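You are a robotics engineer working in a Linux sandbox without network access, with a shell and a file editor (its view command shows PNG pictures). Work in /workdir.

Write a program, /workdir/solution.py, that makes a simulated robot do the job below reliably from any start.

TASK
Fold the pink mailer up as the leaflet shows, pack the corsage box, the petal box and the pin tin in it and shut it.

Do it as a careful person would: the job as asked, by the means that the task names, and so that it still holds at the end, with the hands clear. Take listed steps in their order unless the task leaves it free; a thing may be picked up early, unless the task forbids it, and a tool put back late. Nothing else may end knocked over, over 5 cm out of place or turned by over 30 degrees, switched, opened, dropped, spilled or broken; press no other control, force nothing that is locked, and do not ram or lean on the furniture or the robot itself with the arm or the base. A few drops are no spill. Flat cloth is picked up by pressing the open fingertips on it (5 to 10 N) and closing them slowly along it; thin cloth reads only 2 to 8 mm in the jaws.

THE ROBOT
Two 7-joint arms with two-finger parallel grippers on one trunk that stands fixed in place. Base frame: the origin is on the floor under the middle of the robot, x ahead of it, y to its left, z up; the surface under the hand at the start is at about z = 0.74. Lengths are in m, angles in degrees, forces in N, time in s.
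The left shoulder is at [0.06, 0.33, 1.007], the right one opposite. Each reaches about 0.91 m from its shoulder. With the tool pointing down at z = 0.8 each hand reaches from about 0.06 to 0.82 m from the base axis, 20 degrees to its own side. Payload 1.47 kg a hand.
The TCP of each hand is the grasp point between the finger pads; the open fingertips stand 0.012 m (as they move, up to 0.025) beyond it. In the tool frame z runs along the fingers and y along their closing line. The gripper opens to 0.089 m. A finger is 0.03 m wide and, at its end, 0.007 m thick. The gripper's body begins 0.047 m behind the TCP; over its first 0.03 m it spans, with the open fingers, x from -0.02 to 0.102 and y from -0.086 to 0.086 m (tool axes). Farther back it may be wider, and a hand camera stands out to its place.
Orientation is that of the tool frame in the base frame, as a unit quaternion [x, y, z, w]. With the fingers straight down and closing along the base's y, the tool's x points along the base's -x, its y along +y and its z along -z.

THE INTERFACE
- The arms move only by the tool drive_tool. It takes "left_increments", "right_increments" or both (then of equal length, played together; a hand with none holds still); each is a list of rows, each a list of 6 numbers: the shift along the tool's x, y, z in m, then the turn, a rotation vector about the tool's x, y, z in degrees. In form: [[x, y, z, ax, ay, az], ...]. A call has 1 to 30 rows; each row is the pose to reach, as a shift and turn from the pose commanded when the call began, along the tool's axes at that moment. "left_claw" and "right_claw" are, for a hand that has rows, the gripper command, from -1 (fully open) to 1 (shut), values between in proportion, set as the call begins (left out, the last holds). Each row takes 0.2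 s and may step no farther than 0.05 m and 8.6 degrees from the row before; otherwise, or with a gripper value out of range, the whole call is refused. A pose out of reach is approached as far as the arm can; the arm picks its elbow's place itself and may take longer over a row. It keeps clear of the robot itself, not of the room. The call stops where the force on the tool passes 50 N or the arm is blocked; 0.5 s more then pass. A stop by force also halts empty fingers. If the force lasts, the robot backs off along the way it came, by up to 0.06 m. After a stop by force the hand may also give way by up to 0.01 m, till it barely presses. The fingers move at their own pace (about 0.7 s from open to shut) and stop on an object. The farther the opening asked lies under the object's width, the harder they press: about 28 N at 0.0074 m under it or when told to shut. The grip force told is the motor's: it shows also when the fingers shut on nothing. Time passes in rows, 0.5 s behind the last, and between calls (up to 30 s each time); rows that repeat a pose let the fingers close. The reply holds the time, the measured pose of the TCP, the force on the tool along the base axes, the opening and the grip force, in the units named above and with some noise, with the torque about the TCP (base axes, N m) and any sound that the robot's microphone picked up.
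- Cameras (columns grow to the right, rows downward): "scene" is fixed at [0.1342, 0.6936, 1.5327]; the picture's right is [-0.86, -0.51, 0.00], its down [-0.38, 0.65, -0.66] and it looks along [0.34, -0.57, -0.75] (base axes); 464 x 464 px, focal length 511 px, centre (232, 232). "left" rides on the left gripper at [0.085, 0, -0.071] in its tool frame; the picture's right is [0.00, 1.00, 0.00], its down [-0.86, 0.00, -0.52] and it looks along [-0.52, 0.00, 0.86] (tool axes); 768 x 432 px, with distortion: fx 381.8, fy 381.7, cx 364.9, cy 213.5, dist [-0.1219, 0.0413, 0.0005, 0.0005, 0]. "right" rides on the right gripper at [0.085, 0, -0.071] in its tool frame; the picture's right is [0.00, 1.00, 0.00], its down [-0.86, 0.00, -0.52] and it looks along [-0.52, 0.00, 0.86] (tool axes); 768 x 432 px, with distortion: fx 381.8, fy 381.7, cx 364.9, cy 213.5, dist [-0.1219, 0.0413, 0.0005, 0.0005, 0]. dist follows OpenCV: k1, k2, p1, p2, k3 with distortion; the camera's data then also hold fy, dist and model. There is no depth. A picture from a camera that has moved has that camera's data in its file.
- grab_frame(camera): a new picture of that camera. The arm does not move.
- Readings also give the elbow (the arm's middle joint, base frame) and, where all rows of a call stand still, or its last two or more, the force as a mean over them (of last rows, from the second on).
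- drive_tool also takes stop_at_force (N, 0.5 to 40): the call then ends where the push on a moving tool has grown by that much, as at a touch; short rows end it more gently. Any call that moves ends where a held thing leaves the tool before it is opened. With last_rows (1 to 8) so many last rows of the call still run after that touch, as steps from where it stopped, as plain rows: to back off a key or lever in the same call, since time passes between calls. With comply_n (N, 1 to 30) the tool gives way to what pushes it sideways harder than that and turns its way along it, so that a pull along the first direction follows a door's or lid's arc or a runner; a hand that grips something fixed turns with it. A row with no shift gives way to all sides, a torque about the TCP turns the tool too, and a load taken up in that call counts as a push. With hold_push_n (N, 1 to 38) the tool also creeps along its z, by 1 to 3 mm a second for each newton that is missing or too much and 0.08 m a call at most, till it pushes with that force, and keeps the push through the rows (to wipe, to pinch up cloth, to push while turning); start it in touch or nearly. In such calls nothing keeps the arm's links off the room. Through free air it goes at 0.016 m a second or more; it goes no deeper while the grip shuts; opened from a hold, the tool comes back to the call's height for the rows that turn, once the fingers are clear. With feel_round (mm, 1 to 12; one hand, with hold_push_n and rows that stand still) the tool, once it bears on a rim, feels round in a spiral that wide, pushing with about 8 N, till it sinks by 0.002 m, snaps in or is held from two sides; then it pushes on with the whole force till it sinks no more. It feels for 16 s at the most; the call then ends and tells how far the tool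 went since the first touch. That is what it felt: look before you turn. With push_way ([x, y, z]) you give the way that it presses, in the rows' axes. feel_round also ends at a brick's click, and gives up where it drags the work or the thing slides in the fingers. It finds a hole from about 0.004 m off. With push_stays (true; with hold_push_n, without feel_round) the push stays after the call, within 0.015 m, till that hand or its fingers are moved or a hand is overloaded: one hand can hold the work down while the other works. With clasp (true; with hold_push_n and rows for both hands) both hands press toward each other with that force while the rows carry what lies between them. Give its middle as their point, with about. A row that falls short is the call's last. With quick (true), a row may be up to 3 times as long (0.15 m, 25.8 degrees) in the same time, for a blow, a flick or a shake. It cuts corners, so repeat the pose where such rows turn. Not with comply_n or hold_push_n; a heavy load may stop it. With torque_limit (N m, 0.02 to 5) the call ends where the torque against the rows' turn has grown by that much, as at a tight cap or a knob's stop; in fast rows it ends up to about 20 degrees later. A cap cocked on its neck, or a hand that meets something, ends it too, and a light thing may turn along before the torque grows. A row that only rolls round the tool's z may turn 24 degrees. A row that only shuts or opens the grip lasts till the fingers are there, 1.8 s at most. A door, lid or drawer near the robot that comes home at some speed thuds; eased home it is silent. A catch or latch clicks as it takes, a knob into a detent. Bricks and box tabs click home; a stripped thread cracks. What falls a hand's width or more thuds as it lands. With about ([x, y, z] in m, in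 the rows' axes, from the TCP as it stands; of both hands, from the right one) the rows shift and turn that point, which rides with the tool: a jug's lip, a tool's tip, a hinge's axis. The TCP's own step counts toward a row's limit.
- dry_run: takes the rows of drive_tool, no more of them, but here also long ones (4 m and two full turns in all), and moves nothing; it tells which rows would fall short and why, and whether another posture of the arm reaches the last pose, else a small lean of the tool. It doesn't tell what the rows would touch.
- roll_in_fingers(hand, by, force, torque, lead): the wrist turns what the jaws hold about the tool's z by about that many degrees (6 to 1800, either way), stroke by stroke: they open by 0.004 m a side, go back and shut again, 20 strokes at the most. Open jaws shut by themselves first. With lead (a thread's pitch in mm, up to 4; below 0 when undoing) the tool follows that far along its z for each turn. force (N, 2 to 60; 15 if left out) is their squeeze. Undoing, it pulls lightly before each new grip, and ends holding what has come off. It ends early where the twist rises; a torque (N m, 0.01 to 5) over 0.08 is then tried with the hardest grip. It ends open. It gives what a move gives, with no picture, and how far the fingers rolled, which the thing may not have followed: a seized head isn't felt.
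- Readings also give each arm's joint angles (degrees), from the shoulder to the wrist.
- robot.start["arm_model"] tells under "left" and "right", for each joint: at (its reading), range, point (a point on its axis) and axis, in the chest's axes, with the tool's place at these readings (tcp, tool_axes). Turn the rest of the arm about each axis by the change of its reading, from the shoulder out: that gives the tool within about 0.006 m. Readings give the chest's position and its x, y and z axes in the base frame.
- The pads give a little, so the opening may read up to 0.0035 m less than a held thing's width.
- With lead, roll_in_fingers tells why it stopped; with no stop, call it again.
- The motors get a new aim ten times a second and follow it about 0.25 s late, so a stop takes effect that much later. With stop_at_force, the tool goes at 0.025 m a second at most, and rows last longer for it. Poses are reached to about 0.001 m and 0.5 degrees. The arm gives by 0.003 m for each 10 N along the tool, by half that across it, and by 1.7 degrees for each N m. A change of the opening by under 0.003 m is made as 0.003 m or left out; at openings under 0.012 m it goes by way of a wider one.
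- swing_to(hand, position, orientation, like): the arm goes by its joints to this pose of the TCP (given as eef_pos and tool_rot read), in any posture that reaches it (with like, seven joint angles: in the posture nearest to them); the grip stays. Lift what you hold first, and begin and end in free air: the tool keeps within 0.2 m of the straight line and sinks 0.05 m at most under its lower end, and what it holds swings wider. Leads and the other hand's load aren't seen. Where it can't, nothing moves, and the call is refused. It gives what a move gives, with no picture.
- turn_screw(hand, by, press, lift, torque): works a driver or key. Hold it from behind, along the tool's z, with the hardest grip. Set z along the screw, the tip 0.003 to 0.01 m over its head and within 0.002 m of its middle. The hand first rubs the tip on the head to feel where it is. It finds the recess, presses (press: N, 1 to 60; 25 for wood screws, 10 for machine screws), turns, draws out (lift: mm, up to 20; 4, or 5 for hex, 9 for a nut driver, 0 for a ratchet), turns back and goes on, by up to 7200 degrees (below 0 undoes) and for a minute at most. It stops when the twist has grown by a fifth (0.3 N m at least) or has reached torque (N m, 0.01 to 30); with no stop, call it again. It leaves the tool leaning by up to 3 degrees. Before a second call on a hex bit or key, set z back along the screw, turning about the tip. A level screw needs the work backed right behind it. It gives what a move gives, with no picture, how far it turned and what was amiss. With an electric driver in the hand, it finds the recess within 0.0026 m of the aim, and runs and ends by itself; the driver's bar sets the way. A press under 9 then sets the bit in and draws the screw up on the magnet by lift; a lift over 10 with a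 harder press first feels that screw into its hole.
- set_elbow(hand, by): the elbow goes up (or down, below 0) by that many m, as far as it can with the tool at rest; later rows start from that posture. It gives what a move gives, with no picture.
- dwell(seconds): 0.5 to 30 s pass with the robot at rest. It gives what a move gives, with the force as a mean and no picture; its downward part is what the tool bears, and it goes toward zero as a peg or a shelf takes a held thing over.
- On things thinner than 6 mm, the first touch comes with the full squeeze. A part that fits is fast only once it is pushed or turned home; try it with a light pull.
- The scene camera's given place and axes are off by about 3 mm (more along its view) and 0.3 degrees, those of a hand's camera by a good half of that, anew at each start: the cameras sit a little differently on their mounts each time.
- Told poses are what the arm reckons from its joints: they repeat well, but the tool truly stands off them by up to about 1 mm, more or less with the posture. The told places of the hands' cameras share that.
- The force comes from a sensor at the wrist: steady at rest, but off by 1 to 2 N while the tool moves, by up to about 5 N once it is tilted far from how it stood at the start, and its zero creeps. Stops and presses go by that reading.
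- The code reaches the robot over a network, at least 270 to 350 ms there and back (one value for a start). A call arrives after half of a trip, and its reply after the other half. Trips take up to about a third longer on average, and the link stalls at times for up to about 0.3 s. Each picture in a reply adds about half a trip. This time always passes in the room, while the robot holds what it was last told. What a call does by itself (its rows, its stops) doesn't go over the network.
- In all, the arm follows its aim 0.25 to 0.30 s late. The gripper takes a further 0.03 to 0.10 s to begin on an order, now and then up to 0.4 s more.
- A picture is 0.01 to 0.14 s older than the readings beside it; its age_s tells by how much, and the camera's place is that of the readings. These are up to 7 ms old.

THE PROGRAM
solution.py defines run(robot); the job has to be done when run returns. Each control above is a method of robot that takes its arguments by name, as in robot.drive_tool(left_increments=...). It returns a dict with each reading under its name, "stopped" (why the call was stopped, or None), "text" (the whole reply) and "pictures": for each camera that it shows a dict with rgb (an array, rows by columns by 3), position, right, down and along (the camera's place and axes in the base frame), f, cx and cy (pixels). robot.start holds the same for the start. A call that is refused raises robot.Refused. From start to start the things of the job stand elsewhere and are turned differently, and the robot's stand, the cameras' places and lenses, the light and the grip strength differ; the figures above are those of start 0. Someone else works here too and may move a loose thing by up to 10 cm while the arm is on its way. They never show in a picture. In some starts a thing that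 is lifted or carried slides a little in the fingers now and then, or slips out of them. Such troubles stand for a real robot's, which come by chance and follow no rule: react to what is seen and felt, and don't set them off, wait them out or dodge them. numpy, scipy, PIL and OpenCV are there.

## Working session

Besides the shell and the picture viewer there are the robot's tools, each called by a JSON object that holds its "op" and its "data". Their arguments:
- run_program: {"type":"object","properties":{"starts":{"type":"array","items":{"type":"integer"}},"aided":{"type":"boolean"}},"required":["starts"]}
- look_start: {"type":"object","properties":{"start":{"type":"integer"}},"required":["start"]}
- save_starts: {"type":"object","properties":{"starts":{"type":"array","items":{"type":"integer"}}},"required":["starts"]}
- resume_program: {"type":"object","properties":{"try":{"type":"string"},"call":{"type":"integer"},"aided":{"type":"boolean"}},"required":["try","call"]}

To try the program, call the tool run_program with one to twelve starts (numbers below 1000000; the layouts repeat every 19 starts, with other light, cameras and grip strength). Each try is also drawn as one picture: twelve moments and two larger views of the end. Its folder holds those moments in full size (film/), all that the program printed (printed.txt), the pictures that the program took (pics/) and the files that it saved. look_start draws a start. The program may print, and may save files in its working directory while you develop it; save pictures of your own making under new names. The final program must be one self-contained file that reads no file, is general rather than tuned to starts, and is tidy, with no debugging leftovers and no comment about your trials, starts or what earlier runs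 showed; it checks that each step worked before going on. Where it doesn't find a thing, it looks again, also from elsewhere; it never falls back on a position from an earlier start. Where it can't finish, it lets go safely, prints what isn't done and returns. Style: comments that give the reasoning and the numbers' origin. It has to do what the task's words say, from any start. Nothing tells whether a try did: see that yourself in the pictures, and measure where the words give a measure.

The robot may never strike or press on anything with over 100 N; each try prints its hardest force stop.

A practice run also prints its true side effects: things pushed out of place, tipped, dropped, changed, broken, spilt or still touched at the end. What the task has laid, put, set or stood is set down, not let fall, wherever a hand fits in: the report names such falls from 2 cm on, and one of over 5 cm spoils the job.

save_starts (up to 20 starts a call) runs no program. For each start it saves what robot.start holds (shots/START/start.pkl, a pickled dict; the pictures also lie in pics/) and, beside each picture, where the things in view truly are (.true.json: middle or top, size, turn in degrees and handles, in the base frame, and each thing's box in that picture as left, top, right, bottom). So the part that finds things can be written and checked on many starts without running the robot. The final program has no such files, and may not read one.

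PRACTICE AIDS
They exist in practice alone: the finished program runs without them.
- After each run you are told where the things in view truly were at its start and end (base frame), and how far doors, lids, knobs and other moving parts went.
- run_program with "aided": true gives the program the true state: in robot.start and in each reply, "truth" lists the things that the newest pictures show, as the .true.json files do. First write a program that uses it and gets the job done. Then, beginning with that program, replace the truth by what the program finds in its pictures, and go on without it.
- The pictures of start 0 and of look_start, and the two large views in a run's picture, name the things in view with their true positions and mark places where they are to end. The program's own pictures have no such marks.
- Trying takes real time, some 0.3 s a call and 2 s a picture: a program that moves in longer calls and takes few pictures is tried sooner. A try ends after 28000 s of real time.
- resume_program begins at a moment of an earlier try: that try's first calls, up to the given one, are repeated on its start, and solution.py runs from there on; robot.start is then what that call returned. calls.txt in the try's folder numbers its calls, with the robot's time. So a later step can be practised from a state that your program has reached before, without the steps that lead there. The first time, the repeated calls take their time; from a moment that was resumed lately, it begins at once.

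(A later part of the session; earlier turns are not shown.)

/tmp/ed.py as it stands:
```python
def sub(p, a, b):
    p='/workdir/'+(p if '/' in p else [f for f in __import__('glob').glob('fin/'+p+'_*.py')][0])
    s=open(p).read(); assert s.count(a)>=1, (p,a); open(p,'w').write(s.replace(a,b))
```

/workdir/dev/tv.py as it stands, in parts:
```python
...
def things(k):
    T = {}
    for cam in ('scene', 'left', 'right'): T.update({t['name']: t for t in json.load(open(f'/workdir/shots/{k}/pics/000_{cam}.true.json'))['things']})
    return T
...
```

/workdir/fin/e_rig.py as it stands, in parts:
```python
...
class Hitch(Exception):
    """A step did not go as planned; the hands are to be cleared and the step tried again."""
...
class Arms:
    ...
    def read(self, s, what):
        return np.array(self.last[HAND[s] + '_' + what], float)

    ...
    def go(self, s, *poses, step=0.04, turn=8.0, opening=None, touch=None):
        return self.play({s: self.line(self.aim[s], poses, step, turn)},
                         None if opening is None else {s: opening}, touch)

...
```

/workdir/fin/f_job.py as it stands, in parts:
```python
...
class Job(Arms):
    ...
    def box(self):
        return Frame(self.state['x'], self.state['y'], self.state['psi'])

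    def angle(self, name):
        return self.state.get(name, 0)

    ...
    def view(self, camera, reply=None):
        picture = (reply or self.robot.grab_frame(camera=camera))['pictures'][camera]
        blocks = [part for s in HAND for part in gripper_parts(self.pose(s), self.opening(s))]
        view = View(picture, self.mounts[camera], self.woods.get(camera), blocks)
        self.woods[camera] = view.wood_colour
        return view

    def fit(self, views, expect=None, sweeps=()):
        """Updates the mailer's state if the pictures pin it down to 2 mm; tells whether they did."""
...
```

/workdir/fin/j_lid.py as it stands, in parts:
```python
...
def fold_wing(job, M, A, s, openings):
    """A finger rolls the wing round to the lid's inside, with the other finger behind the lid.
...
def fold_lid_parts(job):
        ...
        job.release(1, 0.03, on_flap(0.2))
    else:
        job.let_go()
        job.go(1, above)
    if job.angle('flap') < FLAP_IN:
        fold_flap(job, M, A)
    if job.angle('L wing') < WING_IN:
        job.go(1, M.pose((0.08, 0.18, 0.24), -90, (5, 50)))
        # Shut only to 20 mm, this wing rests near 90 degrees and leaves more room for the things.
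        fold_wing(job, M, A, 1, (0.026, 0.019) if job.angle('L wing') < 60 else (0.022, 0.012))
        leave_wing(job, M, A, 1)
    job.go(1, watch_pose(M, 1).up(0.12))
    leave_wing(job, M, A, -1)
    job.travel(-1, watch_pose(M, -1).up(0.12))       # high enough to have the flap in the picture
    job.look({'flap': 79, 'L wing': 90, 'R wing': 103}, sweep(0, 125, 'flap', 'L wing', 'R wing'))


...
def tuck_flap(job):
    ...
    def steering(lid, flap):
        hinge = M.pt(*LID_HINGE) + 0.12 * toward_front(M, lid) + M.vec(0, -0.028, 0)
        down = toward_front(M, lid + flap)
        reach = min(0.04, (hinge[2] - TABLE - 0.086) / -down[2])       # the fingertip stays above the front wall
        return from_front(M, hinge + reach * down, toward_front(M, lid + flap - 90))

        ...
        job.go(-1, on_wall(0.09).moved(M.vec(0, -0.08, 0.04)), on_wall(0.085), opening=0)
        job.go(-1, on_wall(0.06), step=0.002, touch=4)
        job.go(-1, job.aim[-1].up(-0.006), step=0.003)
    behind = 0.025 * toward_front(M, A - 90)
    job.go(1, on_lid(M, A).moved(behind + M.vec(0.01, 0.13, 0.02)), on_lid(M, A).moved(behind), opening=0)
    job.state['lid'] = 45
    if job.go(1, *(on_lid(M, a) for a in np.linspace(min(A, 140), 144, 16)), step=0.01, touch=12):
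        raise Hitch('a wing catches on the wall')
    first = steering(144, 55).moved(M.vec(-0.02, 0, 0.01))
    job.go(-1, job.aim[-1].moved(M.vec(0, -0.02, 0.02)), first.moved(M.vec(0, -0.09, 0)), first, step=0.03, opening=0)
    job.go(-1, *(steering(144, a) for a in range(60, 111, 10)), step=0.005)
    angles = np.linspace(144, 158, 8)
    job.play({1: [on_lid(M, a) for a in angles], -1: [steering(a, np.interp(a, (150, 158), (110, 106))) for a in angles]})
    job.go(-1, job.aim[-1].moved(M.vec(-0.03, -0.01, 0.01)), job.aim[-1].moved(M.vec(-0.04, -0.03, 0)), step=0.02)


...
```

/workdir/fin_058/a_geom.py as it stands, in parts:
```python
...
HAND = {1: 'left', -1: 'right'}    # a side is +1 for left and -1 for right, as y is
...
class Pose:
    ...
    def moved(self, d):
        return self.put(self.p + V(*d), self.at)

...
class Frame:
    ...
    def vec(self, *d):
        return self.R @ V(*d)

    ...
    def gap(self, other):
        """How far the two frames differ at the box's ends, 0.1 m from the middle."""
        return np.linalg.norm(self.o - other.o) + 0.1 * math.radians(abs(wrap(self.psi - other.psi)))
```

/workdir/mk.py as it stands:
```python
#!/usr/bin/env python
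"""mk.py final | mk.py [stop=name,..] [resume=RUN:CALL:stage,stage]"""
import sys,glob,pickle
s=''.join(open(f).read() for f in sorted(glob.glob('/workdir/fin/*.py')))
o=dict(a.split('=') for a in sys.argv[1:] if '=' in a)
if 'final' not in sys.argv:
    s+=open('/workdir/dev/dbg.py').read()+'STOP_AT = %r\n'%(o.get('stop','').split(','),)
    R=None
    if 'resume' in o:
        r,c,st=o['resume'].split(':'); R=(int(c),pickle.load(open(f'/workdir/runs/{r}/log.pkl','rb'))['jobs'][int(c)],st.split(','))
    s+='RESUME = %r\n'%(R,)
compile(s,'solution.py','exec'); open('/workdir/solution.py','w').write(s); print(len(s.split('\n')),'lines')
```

View /workdir/runs/059_start6/film.png

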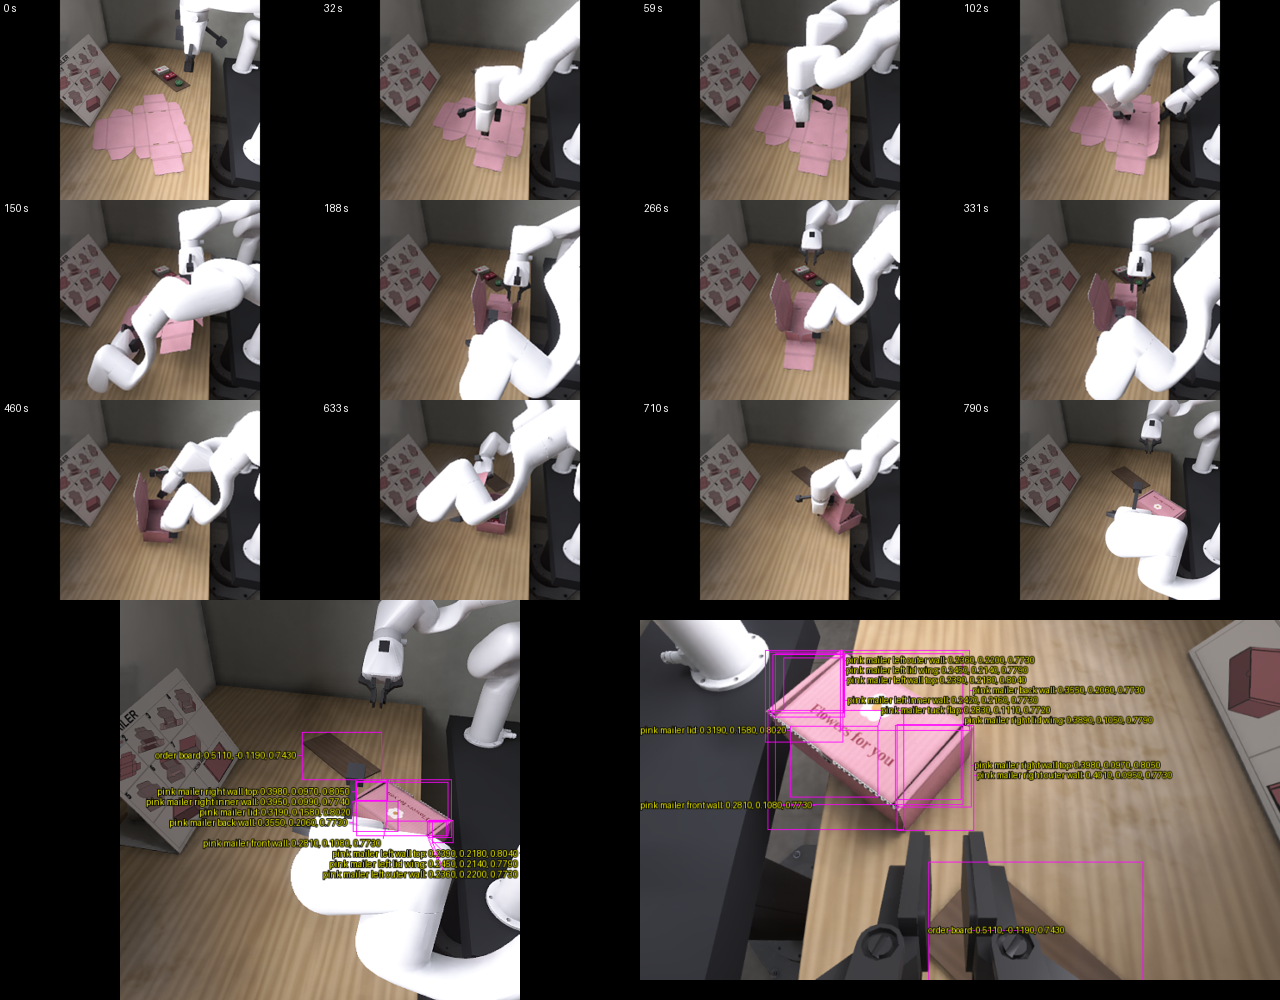

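```bash
cd /workdir && tail -22 runs/059_start6/dbg.txt | cut -c1-230; t(){ awk -v a=$2 -v b=$3 '/^#/{n=substr($1,2)+0} n>=a&&n<=b' runs/$1/trace.txt | sed -E 's/\| [A-Za-z]+=[^|]*\| q/| q/' | cut -c1-110; }; t 059_start6 292 339; cat fin/k_run.py
```

```text
fit #247 q=0.86 n=297 err -1.2 0.8 0.0 LT 90/94 LI 90/86
  things [('pet', [73.0, -319.0], [70.0, -320.0, 15.0]), ('pin', [10.0, -261.0], [8.0, -262.0, 14.0]), ('cor', [4.0, -45.0], [3.0, -44.0, 13.0])]
== pack('petal box',) #247 t=517
fit #256 q=0.94 n=147 err -0.6 0.9 0.1 LT 90/94 LI 90/86
fit #263 q=0.85 n=297 err -1.0 0.7 0.0 LT 90/94 LI 90/86
  things [('pin', [10.0, -261.0], [8.0, -262.0, 14.0]), ('cor', [5.0, -44.0], [3.0, -44.0, 13.0]), ('pet', [-13.0, 53.0], [0.0, 54.0, 12.0])]
== pack('pin tin',) #263 t=553
fit #272 q=0.94 n=146 err -0.4 0.8 0.2 LT 90/94 LI 90/86
fit #279 q=0.82 n=292 err -1.7 0.6 0.1 LT 90/94 LI 90/86
  things [('cor', [5.0, -45.0], [2.0, -44.0, 13.0]), ('pet', [-5.0, 53.0], [-1.0, 54.0, 12.0]), ('pin', [-8.0, 5.0], [-8.0, 6.0, 11.0])]
== fold_lid_parts #279 t=587
fit #284 q=0.95 n=304 err -1.1 -0.2 0.6 LT 90/94 LI 90/86
fit #317 q=0.94 n=584 err -0.1 -0.3 -0.0 flap 121/78 LT 90/94 LI 90/86 LW 84/85 RW 101/104
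== shut_lid #317 t=664
== tuck_flap #317 t=664
fit #334 q=0.79 n=430 err -0.3 2.6 -0.3 lid 5/3 flap 77/78 LT 90/95 LI 90/86
== shut_lid #334 t=720
== tuck_flap #334 t=720
  #349 shut_lid: left hand out of reach, approached as far as the arm can: row 9 (row 9: joint 2, 4 at its end (1 is at the sho
shutting the lid: out of reach, approached as far as the arm can: row 9 (row 9: joint 2, 4 at its end (1 is at the shoulder); short by 0.017 m and 8.0 degrees); looking again
fit #360 q=0.90 n=451 err -0.4 -0.6 -179.5 lid 124/91 flap 82/88 LT 90/94 LI 90/86 LW 87/89 RW 66/99
The mailer is folded, packed and shut.
#292 t=616 fold_wing:1595 | l [103, -32, 207] F[0, 1, 0] w3.0 | r [74, -83, 132] F[0, 0, 0] w18.5 | q [-14, 18
#293 t=617 fold_wing:1595 | l [103, -32, 207] F[1, 0, 0] w3.0 | r [79, -84, 130] F[0, 0, 0] w8.1 | q [-14, 18,
#294 t=620 fold_lid_parts:1644 | l [124, -2, 280] F[0, -1, 0] w30.0 | r [80, -83, 130] F[1, 1, 0] w8.1 | q [-1
#295 t=621 fold_flap:1616 | l [144, -2, 224] F[0, 0, 0] w0.0 | r [80, -82, 130] F[1, 1, -1] w8.1 | q [-12, 23,
#296 t=626 fold_flap:1617 | l [57, -3, 204] F[2, 0, 4] w0.0 | r [79, -83, 130] F[-2, 2, 0] w8.1 | q [-13, -10,
#297 t=628 fold_flap:1619 | l [60, -4, 182] F[-1, 0, 4] w0.0 | r [79, -83, 130] F[1, 2, -1] w8.1 | q [-12, -9,
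#298 t=631 fold_flap:1620 | l [75, -2, 267] F[0, -1, 0] w0.0 | r [79, -82, 130] F[1, 1, -1] w8.1 | q [-14, -3,
#299 t=633 fold_lid_parts:1651 | l [76, 181, 242] F[1, -1, 0] w0.0 | r [79, -82, 130] F[1, 0, -1] w8.1 | q [-3
#300 t=635 fold_wing:1588 | l [137, 142, 126] F[0, -1, -1] w50.7 | r [79, -83, 130] F[1, 1, -1] w8.1 | q [-32,
#301 t=640 fold_wing:1589 | l [70, 107, 143] F[1, 2, -2] w52.2 | r [79, -84, 130] F[0, -2, 0] w8.1 | q [-36, 3
#302 t=641 fold_wing:1592 | l [70, 108, 144] F[2, 2, 0] w37.4 | r [79, -83, 130] F[0, -2, 0] w8.1 | q [-37, 31
#303 t=643 fold_wing:1593 | l [70, 88, 144] F[1, 3, -1] w37.7 | r [79, -83, 130] F[0, -3, 0] w8.1 | q [-35, 30
#304 t=644 fold_wing:1595 | l [73, 84, 143] F[0, 1, 0] w26.3 | r [78, -83, 130] F[1, -1, -1] w8.1 | q [-35, 31
#305 t=646 fold_wing:1595 | l [78, 84, 142] F[1, 1, 0] w16.6 | r [79, -83, 130] F[0, -1, -1] w8.1 | q [-35, 31
#306 t=647 leave_wing:1603 | l [74, 85, 143] F[-1, 0, 0] w25.5 | r [79, -83, 130] F[2, 0, 0] w8.1 | q [-35, 31
#307 t=649 leave_wing:1603 | l [65, 82, 146] F[0, 0, 0] w44.4 | r [80, -82, 130] F[1, 1, 0] w8.1 | q [-35, 29,
#308 t=650 leave_wing:1603 | l [53, 78, 148] F[1, -1, 0] w69.6 | r [80, -82, 130] F[0, 1, -1] w8.1 | q [-35, 2
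#309 t=652 leave_wing:1604 | l [56, 170, 146] F[0, -1, 0] w69.6 | r [80, -82, 130] F[0, 1, -1] w8.1 | q [-41, 
#310 t=655 fold_lid_parts:1655 | l [-24, 240, 330] F[0, 0, 0] w69.6 | r [79, -82, 130] F[1, 1, -1] w8.1 | q [-
#311 t=656 leave_wing:1603 | l [-21, 237, 330] F[0, -1, -1] w69.6 | r [70, -86, 132] F[1, 1, -1] w24.8 | q [-4
#312 t=658 leave_wing:1603 | l [-18, 234, 330] F[0, -1, 0] w69.6 | r [57, -89, 134] F[1, 0, 0] w44.8 | q [-48,
#313 t=659 leave_wing:1603 | l [-18, 234, 330] F[0, -1, 0] w69.6 | r [45, -84, 136] F[1, 1, 0] w69.9 | q [-48,
#314 t=661 leave_wing:1604 | l [-18, 234, 330] F[0, 0, 0] w69.6 | r [47, -178, 135] F[1, 1, 0] w69.9 | q [-48,
#315 t=664 swing:797 | l [-18, 234, 330] F[0, -1, 0] w69.6 | r [-29, -245, 331] F[0, 1, 0] w69.9 | q [-48, 2, 
#318 t=671 tuck_flap:1688 | l [-18, 235, 330] F[0, 0, 0] w69.6 | r [-38, -114, 95] F[0, 1, 0] w0.0 | q [-48, 2
#319 t=673 tuck_flap:1689 | l [-18, 234, 330] F[0, 0, 0] w69.6 | r [-38, -114, 83] F[0, 0, 0] w0.0 | q [-48, 2
#320 t=675 tuck_flap:1690 | l [-18, 234, 330] F[0, 0, 0] w69.6 | r [-38, -113, 83] F[-4, -1, 11] w0.0 | q [-48
#321 t=679 tuck_flap:1692 | l [131, 49, 159] F[1, 0, 0] w0.0 | r [-38, -113, 83] F[-3, -1, 11] w0.0 | q [-18, 
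#322 t=686 tuck_flap:1694 | l [38, -11, 152] F[3, 4, 6] w0.0 | r [-39, -115, 82] F[-1, 0, 8] w0.0 | q [-14, -7
#323 t=691 tuck_flap:1697 | l [66, -5, 148] F[1, 0, 0] w0.0 | r [-46, -34, 158] F[0, 1, 0] w0.0 | q [-14, -6, 
#324 t=695 tuck_flap:1698 | l [62, -15, 149] F[2, 1, 0] w0.0 | r [-19, -34, 115] F[-3, -2, 2] w0.0 | q [-14, -
#325 t=697 tuck_flap:1700 | l [51, -15, 140] F[9, 3, 15] w0.0 | r [-32, -33, 99] F[-6, -6, -3] w0.0 | q [-12, 
#326 t=699 tuck_flap:1701 | l [58, -13, 130] F[2, 0, 1] w0.0 | r [-62, -43, 102] F[0, 1, 0] w0.0 | q [-12, -9,
#327 t=704 shut_lid:1714 | l [83, -7, 77] F[1, 0, 0] w0.0 | r [-25, -48, 102] F[0, 0, 0] w0.0 | q [-10, -3, 19
#328 t=706 shut_lid:1718 | l [83, -7, 73] F[1, 0, 0] w0.0 | r [-12, -39, 66] F[0, 0, 0] w0.0 | q [-10, -2, 19,
#329 t=710 shut_lid:1719 | l [84, -21, 73] F[1, 0, 0] w0.0 | r [8, -47, 67] F[-1, 0, 0] w0.0 | q [-10, -2, 19,
#330 t=712 shut_lid:1720 | l [84, -22, 73] F[0, 0, 0] w0.0 | r [-23, -47, 86] F[0, 1, 0] w0.0 | q [-10, -2, 19
#331 t=715 shut_lid:1721 | l [84, -22, 85] F[0, -1, 0] w0.0 | r [-22, -47, 86] F[0, 1, 0] w0.0 | q [-10, -5, 1
#332 t=720 shut_lid:1725 | l [236, 129, 120] F[1, -1, 0] w84.7 | r [-45, -211, 210] F[1, 1, 0] w0.0 | q [-31, 
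#335 t=726 tuck_flap:1688 | l [235, 129, 121] F[0, 0, 0] w84.7 | r [-37, -111, 95] F[2, 0, -1] w0.0 | q [-31, 
#336 t=729 tuck_flap:1689 | l [235, 129, 121] F[0, 0, 0] w84.7 | r [-37, -110, 84] F[2, 0, 0] w0.0 | q [-31, 6
#337 t=730 tuck_flap:1690 | l [235, 129, 121] F[0, 0, 0] w84.7 | r [-37, -110, 83] F[-2, -3, 14] w0.0 | q [-31
#338 t=734 tuck_flap:1692 | l [102, 50, 175] F[0, 0, 0] w0.0 | r [-36, -110, 83] F[-2, -2, 14] w0.0 | q [-19, 
#339 t=741 tuck_flap:1694 | l [7, 8, 148] F[1, 1, 1] w0.0 | r [-35, -111, 83] F[-1, -1, 13] w0.0 | q [50, -54,


# ---------------------------------------------------------------- the job

WALLS_X = 0.48    # where the arms have the most room round the side walls
LID_X = 0.44      # nearer, so that the left arm reaches behind the upright lid
FLAP_IN = 70      # from this angle on, the steering finger can take the flap in
WING_IN = 78      # from this angle on, a wing's rounded edge guides it into the box


def move_box(job, s, *station):
    job.choose_station(*station)
    job.achieve('moving the box', lambda: job.box.gap(job.station) < 0.015, Job.drag, s)


def fold_walls(job):
    """The leaflet's steps 2 to 5."""
    deeper = iter(np.arange(0, 0.1, 0.0025))      # each new try bends a fold a little farther

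    def front_up():
        return job.angle('front') > 33

    job.achieve('calibrating the cameras', lambda: job.calibrated, calibrate)
    job.achieve('lifting the front wall', front_up, lift_front)
    job.achieve('creasing the front wall', lambda: job.angle('front') > 81,
                lambda job: crease_front(job, 0.0215 - next(deeper)))
    deeper = iter(np.arange(0, 0.1, 0.004))
    job.achieve('folding the back wall', lambda: job.angle('back') > 80 and 70 < job.lid_angle < 97,
                lambda job: fold_back(job, 0.073 - next(deeper)))
    for s, turn in ((1, 100), (-1, 0)):           # farther left, the box must turn for the left wrist to get round
        move_box(job, -s, WALLS_X, BLANK, turn)
        job.achieve('folding the %s ears' % HAND[s],
                    lambda: min(job.angle(ear_name(s, end)) for end in (1, -1)) >= EAR_IN, fold_ears, s)
    for s in (-1, 1):
        job.achieve('raising the %s side' % HAND[s], lambda: job.angle(SIDE[s] + ' outer') > 33, raise_side, s)
    for s in (1, -1):
        job.achieve('locking the %s wall' % HAND[s], lambda: job.tabs[s] >= 2, lock_side, s)


def lock_side(job, s):
    if not job.tabs[-s] and job.angle('back') < 86:
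        square_back(job, s)
    roll_side(job, s)


def pack_things(job):
    move_box(job, 1, LID_X, BOX_ROOM)
    for name in [*ITEMS, *ITEMS]:         # twice, as setting one down may shift another
        job.achieve('packing the ' + name, lambda: is_packed(job, name), pack, name, tries=5)


def close_box(job):
    """The leaflet's steps 6 and 7."""
    job.achieve('folding the wings and the flap',
                lambda: min(job.angle('L wing'), job.angle('R wing')) >= WING_IN and job.angle('flap') >= FLAP_IN,
                fold_lid_parts)
    job.achieve('shutting the lid', lambda: job.lid_angle > 177, shut_lid)


def run(robot):
    job = Job(robot)
    stages = [('finding the things', survey), ('folding the mailer', fold_walls),
              ('packing', pack_things), ('shutting the mailer', close_box)]
    for i, (_, stage) in enumerate(stages):
        try:
            stage(job)
        except (GiveUp, Hitch) as reason:
            print('Stopped: %s. Not done: %s.' % (reason, ', '.join(name for name, _ in stages[i:])))
            try:
                job.clear()
            except Hitch as hitch:
                print('The hands could not be raised: %s.' % hitch)
            return
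    print('The mailer is folded, packed and shut.')
```

```bash
cd /workdir && cat dev/dbg.py | head -90; awk '/^#/{n=substr($1,2)+0} n>=315&&n<=328' runs/059_start6/trace.txt | sed -E 's/\| q .*//' | cut -c1-260; grep -n "^ *3[12][0-9]" runs/059_start6/calls.txt | head -3 | cut -c1-200
```

```text
# ======== development only
import pickle, sys, traceback
LOG = {'views': [], 'fits': [], 'calls': []}
NAMES = {'front wall': 'front', 'back wall': 'back', 'lid': 'lid', 'tuck flap': 'flap'}
for _s, _n in (('left', 'L'), ('right', 'R')):
    for _a, _b in (('front ear', 'front ear'), ('back ear', 'back ear'), ('outer wall', 'outer'), ('wall top', 'top'), ('inner wall', 'inner'), ('lid wing', 'wing')): NAMES[_s + ' ' + _a] = _n + ' ' + _b
SEEN = set()
import builtins
def print(*a):
    line = ' '.join(map(str, a))
    with open('dbg.txt', 'a') as o: o.write(line + '\n')
    if not line.startswith(('fit', '==', '  mounts', '  things')) and 'click' not in line: builtins.print(line)
class Spy:
    def __init__(self, robot): self.r, self.start, self.Refused, self.T, self.n, self.t = robot, robot.start, robot.Refused, {}, 0, 0
    def __getattr__(self, name):
        def f(**kw):
            r = getattr(self.r, name)(**kw); self.n += 1; self.t = r.get('time', self.t)
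            for t in r.get('truth', []):
                k = t['name'].replace('pink mailer ', '')
                if k == 'pink mailer': self.T.update(x=t['centre'][0], y=t['centre'][1], psi=wrap(t['yaw'] + 90), tilt=t['tilt'])
                elif k in NAMES and 'now' in t: self.T[NAMES[k]] = t['now']
                elif k in ITEMS: self.T[k] = (*t['centre'], t['yaw'], t['tilt'])
            if name != 'grab_frame':
                LOG['calls'].append((self.n, name, kw, {k: v for k, v in r.items() if k not in ('pictures', 'truth')}))
                fr = [x for x in traceback.extract_stack() if x.name not in ('f', 'call', 'play', 'go', 'both', '<module>', 'wrapped', '<lambda>', 'grip', 'release', 'rows_clear_of_wall')][-1]
                line = '#%d t=%.0f %s:%d' % (self.n, self.t, fr.name, fr.lineno)
                for h in ('left', 'right'):
                    p = V(*r[h + '_eef_pos']); p = Frame(self.T['x'], self.T['y'], self.T['psi']).local(p) if 'x' in self.T else p
                    line += ' | %s %s F%s w%.1f' % (h[0], np.round(p * 1000).astype(int).tolist(), np.round(r[h + '_force']).astype(int).tolist(), r[h + '_opening'] * 1000)
                line += ' | ' + ' '.join('%s=%.0f' % (short(k), v) for k, v in self.T.items() if k in PANELS and abs(v) > 1.5)
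                line += ' | q %s %s' % tuple(np.round(r[h + '_joint angles']).astype(int).tolist() for h in ('left', 'right')) + ' ey%.0f' % (1000 * r['right_elbow'][1]) + (' ' + name.upper() if name != 'drive_tool' else '')
                notes = [l for l in r['text'].split('\n') if l.strip() and 'joints allow' not in l and not l.startswith(('left_', 'right_', 'time', 'chest', 'truth', 'stops so far')) and 'as much as was asked' not in l]
                notes = [l for l in notes if not (l.startswith('hardest') and l in SEEN)]; SEEN.update(notes)
                with open('trace.txt', 'a') as o: o.write(line + ''.join('\n   >> ' + l for l in notes) + '\n')
                for l in notes[:2]: print('  #%d %s: %s' % (self.n, fr.name, l[:110]))
            return r
        return f
def short(k): return ''.join(w[0] for w in k.split()).upper() if ' ' in k else k
_view, _find, _calibrate = Job.view, find_mailer, calibrate
def view(self, camera, reply=None):
    v = _view(self, camera, reply); v.tag = (self.robot.n if reply is None else 0, camera)
    LOG['views'].append(dict(tag=v.tag, mount=self.mounts[camera].copy(), wood=v.wood_colour, hands=[(self.pose(s).tcp, self.pose(s).R, self.opening(s)) for s in HAND]))
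    return v
Job.view = view
def find_mailer(views, state, spread, sweeps=()):
    sw = [k for c in sweeps for k in c[0]]
    fit = s, e, share, count = _find(views, state, spread, sweeps); T = SPY.T
    LOG['fits'].append(dict(tags=[v.tag for v in views], state=dict(state), spread=spread, sweeps=sweeps, fit=(dict(s), e, share, count), truth=dict(T)))
    line = 'fit #%d q=%.2f n=%d' % (SPY.n, share, count)
    if 'x' in T:
        line += ' err %.1f %.1f %.1f' % (1e3 * (s['x'] - T['x']), 1e3 * (s['y'] - T['y']), s['psi'] - T['psi'])
        line += ''.join(' %s %.0f/%.0f' % (short(k), s.get(k, 0), T[k]) for k in PANELS if k in T and (abs(s.get(k, 0) - T[k]) > 3 or k in sw))
    else: line += ' %.3f %.3f %.1f' % (s['x'], s['y'], s['psi']) + ''.join(' %s %.0f' % (short(k), s[k]) for k in sw)
    print(line); return fit
def logged(fn):
    def wrapped(job, *a):
        print('== %s%s #%d t=%.0f' % (fn.__name__, a if a else '', SPY.n, SPY.t))
        LOG.setdefault('jobs', {})[SPY.n] = pickle.dumps({k: v for k, v in vars(job).items() if k not in ('robot', 'last', 'aim', 'edge', 'linkage', 'station')} | {'edge': job.edge and (*job.edge.o[:2], job.edge.psi), 'station': job.station and (*job.station.o[:2], job.station.psi), 'az': {s: job.aim[s].az for s in HAND}})
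        if fn.__name__ in STOP_AT: raise GiveUp('stop for the test')
        r = fn(job, *a)
        if fn.__name__ == 'calibrate': print('  mounts', *[np.round(job.mounts[h] * (1e3, 1e3, 1e3, 1, 1, 1), 1) for h in HAND.values()], 'edge', np.round(job.edge.o[:2], 4), round(job.edge.psi, 1), 'err', [round(float(job.state[k] - SPY.T.get(k, 0)), 4) for k in ('x', 'y', 'psi')])
        if fn.__name__ == 'pack': print('  things', [(n[:3], np.round(job.box.local(V(f['x'], f['y'], 0))[:2] * 1000).tolist(), n in SPY.T and np.round(Frame(SPY.T['x'], SPY.T['y'], SPY.T['psi']).local(SPY.T[n][:3]) * 1000).tolist()) for n, f in job.things.items()])
        return r
    return wrapped
for _n in 'survey calibrate lift_front crease_front fold_back fold_ears raise_side square_back roll_side pack hunt fold_lid_parts shut_lid tuck_flap'.split(): globals()[_n] = logged(globals()[_n])
_run = run
def run(robot):
    global SPY
    SPY = Spy(robot)
    try:
        if RESUME:
            job = Job(SPY); d = pickle.loads(RESUME[1]); SPY.n = RESUME[0]
            az = d.pop('az'); e = d.pop('edge'); st = d.pop('station', (0.44, 0.2, 0)); job.station = st and Frame(*st); vars(job).update(d); job.locked |= {k for k in PANELS if all(job.tabs.values()) and k not in ('floor', 'lid', 'flap', 'L wing', 'R wing')}; job.state.update(dict.fromkeys(job.locked, 90)); job.edge = Frame(*e)
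            for s in HAND: job.aim[s].az = az[s]; job.sync(s)
            try:
                for st in RESUME[2]: globals()[st](job)
                print('done')
            except (GiveUp, Hitch) as e: print('Stopped', e)
        else: _run(SPY)
    finally: pickle.dump(LOG, open('log.pkl', 'wb'))
#315 t=664 swing:797 | l [-18, 234, 330] F[0, -1, 0] w69.6 | r [-29, -245, 331] F[0, 1, 0] w69.9 | front=89 LFE=90 RFE=90 LO=90 RO=90 LT=94 back=89 RT=89 LI=86 LBE=90 RBE=90 RI=90 LW=85 lid=-12 RW=104 flap=78 
#318 t=671 tuck_flap:1688 | l [-18, 235, 330] F[0, 0, 0] w69.6 | r [-38, -114, 95] F[0, 1, 0] w0.0 | front=89 LFE=90 RFE=90 LO=90 RO=90 LT=94 back=89 RT=89 LI=86 LBE=90 RBE=90 RI=90 LW=85 lid=-12 RW=104 flap=78 
#319 t=673 tuck_flap:1689 | l [-18, 234, 330] F[0, 0, 0] w69.6 | r [-38, -114, 83] F[0, 0, 0] w0.0 | front=89 LFE=90 RFE=90 LO=90 RO=90 LT=94 back=89 RT=89 LI=86 LBE=90 RBE=90 RI=90 LW=85 lid=-12 RW=104 flap=78 
#320 t=675 tuck_flap:1690 | l [-18, 234, 330] F[0, 0, 0] w69.6 | r [-38, -113, 83] F[-4, -1, 11] w0.0 | front=89 LFE=90 RFE=90 LO=90 RO=90 LT=94 back=89 RT=89 LI=86 LBE=90 RBE=90 RI=90 LW=85 lid=-12 RW=104 flap=78 
#321 t=679 tuck_flap:1692 | l [131, 49, 159] F[1, 0, 0] w0.0 | r [-38, -113, 83] F[-3, -1, 11] w0.0 | front=90 LFE=90 RFE=90 LO=90 RO=90 LT=94 back=89 RT=89 LI=86 LBE=90 RBE=90 RI=90 LW=85 lid=-12 RW=104 flap=78 
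#322 t=686 tuck_flap:1694 | l [38, -11, 152] F[3, 4, 6] w0.0 | r [-39, -115, 82] F[-1, 0, 8] w0.0 | front=90 LFE=90 RFE=90 LO=90 RO=90 LT=94 back=91 RT=89 LI=86 LBE=90 RBE=90 RI=90 LW=85 lid=31 RW=103 flap=78 
#323 t=691 tuck_flap:1697 | l [66, -5, 148] F[1, 0, 0] w0.0 | r [-46, -34, 158] F[0, 1, 0] w0.0 | front=90 LFE=90 RFE=90 LO=90 RO=90 LT=95 back=91 RT=89 LI=86 LBE=90 RBE=90 RI=90 LW=85 lid=12 RW=103 flap=77 
#324 t=695 tuck_flap:1698 | l [62, -15, 149] F[2, 1, 0] w0.0 | r [-19, -34, 115] F[-3, -2, 2] w0.0 | front=90 LFE=90 RFE=90 LO=90 RO=90 LT=95 back=91 RT=89 LI=86 LBE=90 RBE=90 RI=90 LW=85 lid=17 RW=103 flap=115 
#325 t=697 tuck_flap:1700 | l [51, -15, 140] F[9, 3, 15] w0.0 | r [-32, -33, 99] F[-6, -6, -3] w0.0 | front=90 LFE=90 RFE=90 LO=90 RO=90 LT=95 back=91 RT=89 LI=86 LBE=90 RBE=90 RI=90 LW=85 lid=28 RW=103 flap=115 
#326 t=699 tuck_flap:1701 | l [58, -13, 130] F[2, 0, 1] w0.0 | r [-62, -43, 102] F[0, 1, 0] w0.0 | front=90 LFE=90 RFE=90 LO=90 RO=90 LT=95 back=91 RT=89 LI=86 LBE=90 RBE=90 RI=90 LW=85 lid=27 RW=103 flap=78 
#327 t=704 shut_lid:1714 | l [83, -7, 77] F[1, 0, 0] w0.0 | r [-25, -48, 102] F[0, 0, 0] w0.0 | front=90 LFE=90 RFE=90 LO=90 RO=90 LT=95 back=91 RT=89 LI=86 LBE=90 RBE=90 RI=90 LW=85 lid=12 RW=103 flap=78 
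#328 t=706 shut_lid:1718 | l [83, -7, 73] F[1, 0, 0] w0.0 | r [-12, -39, 66] F[0, 0, 0] w0.0 | front=90 LFE=90 RFE=90 LO=90 RO=90 LT=95 back=91 RT=89 LI=86 LBE=90 RBE=90 RI=90 LW=85 lid=12 RW=111 flap=78 
310:310 654.6 s drive_tool
311:311 656.1 s drive_tool
312:312 657.7 s drive_tool
```

```bash
cd /workdir && for r in runs/058_* runs/059_*; do echo $r $(grep "fold_wing" $r/trace.txt | tail -2 | sed -E 's/.*\| l \[[^]]*\] F\[[^]]*\] (w[0-9.]+).*/\1/') $(grep -m1 "tuck_flap" $r/trace.txt | grep -oE "(LT|LI|LW|RW|lid|flap)=[-0-9]+") "|" $(grep "tuck_flap" $r/trace.txt | sed -n 5p | sed -E 's/^[^|]*\| (l [^|]*)\| (r [^|]*)\|.*(lid=[-0-9]+).*/\1 \2 \3/'); done; cat fin/i_pack.py | head -60; grep -n "ITEMS = " -A8 fin/d_find.py
```

```text
runs/058_start13 w25.2 w20.0 LT=94 LI=85 lid=-12 LW=85 RW=104 flap=78 | l [-3, 8, 150] F[1, 0, 1] w0.0 r [-37, -113, 83] F[-2, -1, 12] w0.0 lid=51
runs/058_start17 w18.0 w18.0 RW=104 lid=-10 LT=93 LI=87 flap=75 LW=87 | l [-4, 10, 149] F[1, 1, 2] w0.0 r [-37, -112, 83] F[-3, -2, 11] w0.0 lid=52
runs/058_start3 w25.0 w19.9 RW=104 LT=93 LI=86 lid=-11 flap=77 LW=85 | l [-3, 8, 149] F[1, 1, 1] w0.0 r [-36, -114, 83] F[-1, -1, 10] w0.0 lid=51
runs/058_start6 w3.0 w3.0 LT=92 LI=87 LW=86 lid=-11 RW=104 flap=82 | l [-4, 8, 150] F[1, -1, 1] w0.0 r [-34, -114, 82] F[-2, 0, 11] w0.0 lid=51
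runs/059_start1 w24.8 w19.5 LT=93 lid=-11 LW=85 LI=87 RW=104 flap=77 | l [-3, 9, 148] F[1, 0, 1] w0.0 r [-38, -112, 83] F[-2, -1, 6] w0.0 lid=51
runs/059_start2 w26.4 w18.8 LT=93 lid=-14 LW=84 LI=87 RW=104 flap=77 | l [8, 4, 149] F[1, 0, 1] w0.0 r [-34, -114, 83] F[-1, -1, 9] w0.0 lid=47
runs/059_start4 w25.7 w20.4 LT=90 LI=89 LW=82 lid=-13 flap=77 RW=104 | l [-3, 9, 150] F[2, -1, 1] w0.0 r [-37, -113, 83] F[-1, 0, 10] w0.0 lid=50
runs/059_start5 w26.0 w19.6 LT=90 LI=89 LW=85 lid=-13 flap=79 RW=104 | l [-3, 10, 149] F[1, 2, 2] w0.0 r [-37, -112, 84] F[-1, -1, 11] w0.0 lid=51
runs/059_start6 w26.3 w16.6 LT=94 LI=86 LW=85 lid=-12 RW=104 flap=78 | l [38, -11, 152] F[3, 4, 6] w0.0 r [-39, -115, 82] F[-1, 0, 8] w0.0 lid=31
runs/059_start8 w25.9 w16.8 LT=90 LI=90 LW=86 lid=-8 RW=104 flap=77 | l [-3, 7, 149] F[2, 0, 0] w0.0 r [-36, -116, 80] F[-1, -1, 9] w0.0 lid=50


# ---------------------------------------------------------------- packing

BOX_ROOM = np.array([(x, -0.135) for x in np.arange(-0.12, 0.13, 0.02)])    # lets the open gripper down beside the box


def corners_in_box(job, name):
    return job.box.local(ITEMS[name].faces(job.things[name])[0])


def is_inside(job, name):
    return (abs(corners_in_box(job, name).mean(0)[:2]) < (0.06, 0.1)).all()


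def is_packed(job, name):
    """In the box, clear of where the wings and the flap come down, and leaving the tin its room."""
    if name not in job.things or not is_inside(job, name):
        return False
    item, c = ITEMS[name], corners_in_box(job, name)
    (x, low, _), (_, high, _) = c.min(0), c.max(0)
    tin = ITEMS['pin tin']
    return x > -0.051 and low > -0.078 and high < 0.084 and (item is tin or max(low - tin.y, tin.y - high) > 0.0215)


def gate(M, at=TIP):
    """Beside the box, where the hand may turn without meeting the lid's wing."""
    return M.pose((-0.03, -0.25, 0.13), 135, at=at)


def look_into_box(job):
    M = job.box
    job.go(-1, M.pose((-0.03, 0, 0.17), 180), opening=0.08)
    view = job.view('right')
    if not job.fit([view, job.view('left')]):
        raise Hitch('the mailer is not seen as expected')
    job.things = {name: f for name, f in job.things.items() if not is_inside(job, name)}
    note_things(job, [view])


def hunt(job, name):
    """Looks for a thing that is not where it was: in the box, then over the table on the right."""
    job.things.pop(name, None)
    job.go(-1, gate(job.box).up(0.04), opening=0.08)
    look_into_box(job)
    job.go(-1, gate(job.box).up(0.04))
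    y = job.box.o[1]
    for x, dy, az in ((0.43, -0.27, 90), (0.43, -0.45, 90), (0.6, -0.35, 0), (0.3, -0.35, 150), (0.55, -0.55, 90)):
        if name in job.things:
            return
        job.go(-1, Pose((x, y + dy, TABLE + 0.27), az))
        note_things(job, [job.view('right'), job.view('scene')])
    if name not in job.things:
        raise GiveUp('the %s can no longer be found' % name)


def grasp_pose(job, name):
    """Fingertips at the level of the table, to either side of the thing's width."""
    item, f, M = ITEMS[name], job.things[name], job.box
    at, p = (0, 0, tip_z(item.width)), V(f['x'], f['y'], TABLE)
115:ITEMS = {'corsage box': Item((0.08, 0.05, 0.02), is_white, -0.048, 8),
116-         'petal box': Item((0.075, 0.045, 0.018), is_red, 0.054, -12),
117-         'pin tin': Item((0.045, 0.045, 0.017), is_green, 0.004, 0, round_=True)}
118-
119-
120-def find_item(view, item, mailer, around=(0.45, 0), within=0.5):
121-    """Where the item lies in the area given, or None. 'match' is the overlap of its top with its colour
122-    patch, 'whole' whether most of that is in sight, and 'near' whether the camera is within 0.5 m.
123-    The mailer's walls are left out, since their shade is reddish and their cut edges are white."""
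```

```bash
cd /workdir && python - <<'E'
exec(open('/tmp/ed.py').read())
sub('j', """        # Shut only to 20 mm, this wing rests near 90 degrees and leaves more room for the things.
        fold_wing(job, M, A, 1, (0.026, 0.019) if job.angle('L wing') < 60 else (0.022, 0.012))""",
"""        # Shut only to 15 mm, this wing rests just past 90 degrees: clear of the wall, and of the things.
        fold_wing(job, M, A, 1, (0.026, 0.015) if job.angle('L wing') < 60 else (0.022, 0.011))""")
sub('j', """    first = steering(144, 55).moved(M.vec(-0.02, 0, 0.01))
    job.go(-1, job.aim[-1].moved(M.vec(0, -0.02, 0.02)), first.moved(M.vec(0, -0.09, 0)), first, step=0.03, opening=0)
""", """    first = steering(144, 55).moved(M.vec(-0.02, 0, 0.01))
    job.go(-1, job.aim[-1].moved(M.vec(0, -0.02, 0.02)), first.moved(M.vec(0, -0.09, 0)), step=0.03, opening=0)
    if not job.fit([job.view(HAND[s]) for s in HAND], {'lid': 52}) or job.box.gap(M) > 0.012:
        raise Hitch('the box has shifted under the lid')
    job.go(-1, first, step=0.03)
""")
E
grep -n "def gap" -A5 fin/a_geom.py; python mk.py resume=runs/059_start6:279:close_box; t(){ awk -v a=$2 -v b=$3 '/^#/{n=substr($1,2)+0} n>=a&&n<=b' runs/$1/trace.txt | sed -E 's/\| [A-Za-z]+=[^|]*\| q/| q/' | cut -c1-190; }; t 059_start4 36 48; t 059_start1 33 37
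```

```text
104:    def gap(self, other):
105-        """How far the two frames differ at the box's ends, 0.1 m from the middle."""
106-        return np.linalg.norm(self.o - other.o) + 0.1 * math.radians(abs(wrap(self.psi - other.psi)))
#37 t=67 calibrate:1099 | l [57, 210, 139] F[0, -1, 0] w0.0 | r [62, -210, 141] F[0, 0, 1] w0.0 |  | q [-12, 16, 0, 111, 12, 56, -112] [-108, -33, 130, 101, 40, 58, -83] ey-165
#40 t=71 calibrate:1099 | l [69, 141, 170] F[1, 0, 0] w0.0 | r [72, -141, 171] F[0, 0, 1] w0.0 |  | q [-10, 12, 10, 111, -2, 56, -167] [-118, -41, 142, 75, 25, 72, -139] ey-145
#43 t=78 lift_front:1145 | l [6, -25, 31] F[0, 0, 0] w0.0 | r [-150, -72, 43] F[0, 0, 0] w30.0 |  | q [6, 27, 8, 116, 12, 51, -40] [-61, -43, 132, 133, 31, -8, -41] ey-113
#44 t=80 lift_front:1147 | l [6, -25, 31] F[0, 0, 0] w0.0 | r [-149, -72, 22] F[0, 0, 1] w30.0 |  | q [6, 27, 8, 116, 13, 51, -40] [-65, -46, 135, 132, 30, -10, -40] ey-101
#45 t=85 lift_front:1148 | l [-22, -25, 27] F[4, 0, 7] w0.0 | r [-124, -70, 22] F[-2, 0, 0] w30.0 |  | q [6, 19, 10, 129, 15, 44, -41] [-65, -46, 135, 132, 30, -10, -40] ey-102
#46 t=88 lift_front:1149 | l [-23, -25, 28] F[1, 0, 3] w0.0 | r [-127, -70, 31] F[-2, 0, -1] w30.5 | q [6, 19, 10, 129, 16, 44, -41] [-55, -54, 129, 133, 35, -12, -36] ey-97
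   >> stopped in row 6 (right hand): the arm was blocked (hand on something outside); the commanded pose is now the measured one
#47 t=89 clear:979 | l [-25, -28, 28] F[1, -1, 3] w12.0 | r [-129, -72, 31] F[-1, 0, 0] w30.0 | q [6, 19, 10, 129, 16, 44, -42] [-55, -54, 129, 133, 35, -12, -36] ey-97
#48 t=90 clear:979 | l [-24, -28, 28] F[0, -1, 3] w12.0 | r [-129, -72, 31] F[0, 0, 1] w42.0 |  | q [6, 19, 10, 129, 16, 44, -42] [-55, -54, 129, 133, 35, -12, -36] ey-97
#34 t=58 lift_front:1145 | l [34, 114, 178] F[0, 0, 0] w0.0 | r [-58, -177, 149] F[0, 0, -1] w30.0 |  | q [16, -19, -16, 143, 1, 64, -97] [-78, 17, 139, 151, -69, 32, 10] ey-369
#35 t=60 lift_front:1145 | l [34, 114, 178] F[0, 0, 0] w0.0 | r [-59, -177, 148] F[0, 0, -1] w30.0 |  | q [16, -19, -16, 143, 1, 64, -97] [-107, 13, 168, 152, -61, 25, 5] ey-350 SET_ELBOW
   >> right hand out of reach, approached as far as the arm can: row 1
#36 t=63 lift_front:1145 | l [5, -25, 31] F[0, 0, 0] w0.0 | r [-147, -66, 42] F[0, 0, -1] w30.0 |  | q [19, 5, 1, 148, 23, 40, -43] [-69, -21, 149, 134, -76, 25, 59] ey-184
#37 t=66 lift_front:1147 | l [5, -25, 31] F[0, 0, 0] w0.0 | r [-147, -66, 22] F[-1, 0, -1] w30.0 |  | q [20, 5, 1, 148, 23, 40, -43] [-68, -25, 148, 133, -78, 22, 63] ey-168Traceback (most recent call last):
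  File "/workdir/mk.py", line 10, in <module>
    r,c,st=o['resume'].split(':'); R=(int(c),pickle.load(open(f'/workdir/runs/{r}/log.pkl','rb'))['jobs'][int(c)],st.split(','))
                                                         ~~~~^^^^^^^^^^^^^^^^^^^^^^^^^^^^^^^^^^^
FileNotFoundError: [Errno 2] No such file or directory: '/workdir/runs/runs/059_start6/log.pkl'
```

{"op": "resume_program", "data": {"try": "059_start6", "call": 279, "aided": true}}

```text
start 6: the program crashed; ended at 601 s after 6 calls; force stops 0; side effects: none; picture: runs/060_start6/film.png
truly, at the start (base frame, m): pink mailer middle [0.49, 0.278, 0.741], turned -69.0 degrees; corsage box middle [0.573, -0.177, 0.756], turned -133.0 degrees; pink mailer inside top [0.494, 0.28, 0.743], turned -69.0 degrees; petal box middle [0.511, -0.119, 0.755], turned -133.0 degrees; pin tin middle [0.449, -0.061, 0.754], turned -133.0 degrees; order board middle [0.511, -0.119, 0.743], turned -133.0 degrees; pink mailer front wall middle [0.404, 0.245, 0.741], turned to 0.0 degrees (shut 90.0, open 0.0); pink mailer left front ear middle [0.359, 0.365, 0.741], turned to -0.0 degrees (shut 90.0, open 0.0); pink mailer right front ear middle [0.45, 0.127, 0.741], turned to -0.0 degrees (shut 90.0, open 0.0); pink mailer right inner wall middle [0.563, 0.087, 0.741], turned to 0.0 degrees (shut 90.0, open 0.0); pink mailer left outer wall middle [0.443, 0.404, 0.741], turned to 0.0 degrees (shut 90.0, open 0.0); pink mailer right outer wall middle [0.538, 0.152, 0.741], turned to 0.0 degrees (shut 90.0, open 0.0); pink mailer right wall top middle [0.551, 0.119, 0.741], turned to 0.0 degrees (shut 90.0, open 0.0); pink mailer left wall top middle [0.43, 0.437, 0.741], turned to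 0.0 degrees (shut 90.0, open 0.0); pink mailer back wall middle [0.578, 0.311, 0.741], turned to -0.0 degrees (shut 90.0, open 0.0); pink mailer left inner wall middle [0.418, 0.469, 0.741], turned to 0.0 degrees (shut 90.0, open 0.0)
truly, at the end (base frame, m): pink mailer middle [0.439, 0.201, 0.741], turned -90.0 degrees; corsage box middle [0.441, 0.157, 0.753], turned 0.0 degrees; pink mailer inside top [0.443, 0.201, 0.743], turned -90.0 degrees; petal box middle [0.438, 0.255, 0.752], turned 0.0 degrees; pin tin middle [0.431, 0.207, 0.751], turned -134.0 degrees; pink mailer right lid wing middle [0.517, 0.086, 0.864], turned to 0.4 degrees (shut 90.0, open 0.0); pink mailer left lid wing middle [0.514, 0.317, 0.864], turned to 6.8 degrees (shut 90.0, open 0.0); pink mailer tuck flap middle [0.538, 0.201, 0.948], turned to -0.0 degrees (shut 90.0, open 0.0); pink mailer lid middle [0.517, 0.201, 0.863], turned to -12.9 degrees (shut 90.0, open 0.0); pink mailer right wall top middle [0.439, 0.101, 0.805], turned to 89.3 degrees (shut 90.0, open 0.0); pink mailer right back ear middle [0.474, 0.101, 0.772], turned to 89.5 degrees (shut 90.0, open 0.0); pink mailer right outer wall middle [0.439, 0.098, 0.773], turned to 89.6 degrees (shut 90.0, open 0.0); pink mailer right inner wall middle [0.439, 0.105, 0.774], turned to 90.0 degrees (shut 90.0, open 0.0); pink mailer left wall top middle [0.439, 0.301, 0.804], turned to 93.5 degrees (shut 90.0, open 0.0); pink mailer left back ear middle [0.473, 0.301, 0.772], turned to 89.5 degrees (shut 90.0, open 0.0); pink mailer back wall middle [0.501, 0.201, 0.773], turned to 88.7 degrees (shut 90.0, open 0.0)
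truly, parts that move: pink mailer front wall turns from 90 (shut) to 0 (open) degrees: 0 at the start, 0 to 160.6 on the way, 88.9 at the end; pink mailer left front ear turns from 90 (shut) to 0 (open) degrees: -0 at the start, -76.1 to 163.9 on the way, 89.5 at the end; pink mailer right front ear turns from 90 (shut) to 0 (open) degrees: -0 at the start, -76.1 to 165.4 on the way, 89.5 at the end; pink mailer right inner wall turns from 90 (shut) to 0 (open) degrees: 0 at the start, 0 to 109.3 on the way, 90 at the end; pink mailer left outer wall turns from 90 (shut) to 0 (open) degrees: 0 at the start, 0 to 90.4 on the way, 89.6 at the end; pink mailer right outer wall turns from 90 (shut) to 0 (open) degrees: 0 at the start, -0.8 to 90.4 on the way, 89.6 at the end; pink mailer right wall top turns from 90 (shut) to 0 (open) degrees: 0 at the start, 0 to 98.9 on the way, 89.3 at the end; pink mailer left wall top turns from 90 (shut) to 0 (open) degrees: 0 at the start, 0 to 99 on the way, 93.5 at the end
Traceback (most recent call last):
  File "solution.py", line 1883, in run
    else: _run(SPY)
          ~~~~^^^^^
  File "solution.py", line 1794, in run
    stage(job)
    ~~~~~^^^^^
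  File "solution.py", line 1864, in wrapped
    r = fn(job, *a)
  File "solution.py", line 1043, in survey
    views = [job.view(HAND[s]) for s in HAND]
             ~~~~~~~~^^^^^^^^^
  File "solution.py", line 1845, in view
    v = _view(self, camera, reply); v.tag = (self.robot.n if reply is None else 0, camera)
  File "solution.py", line 884, in view
    view = View(picture, self.mounts[camera], self.woods.get(camera), blocks)
                         ~~~~~~~~~~~^^^^^^^^
KeyError: 'right'
```

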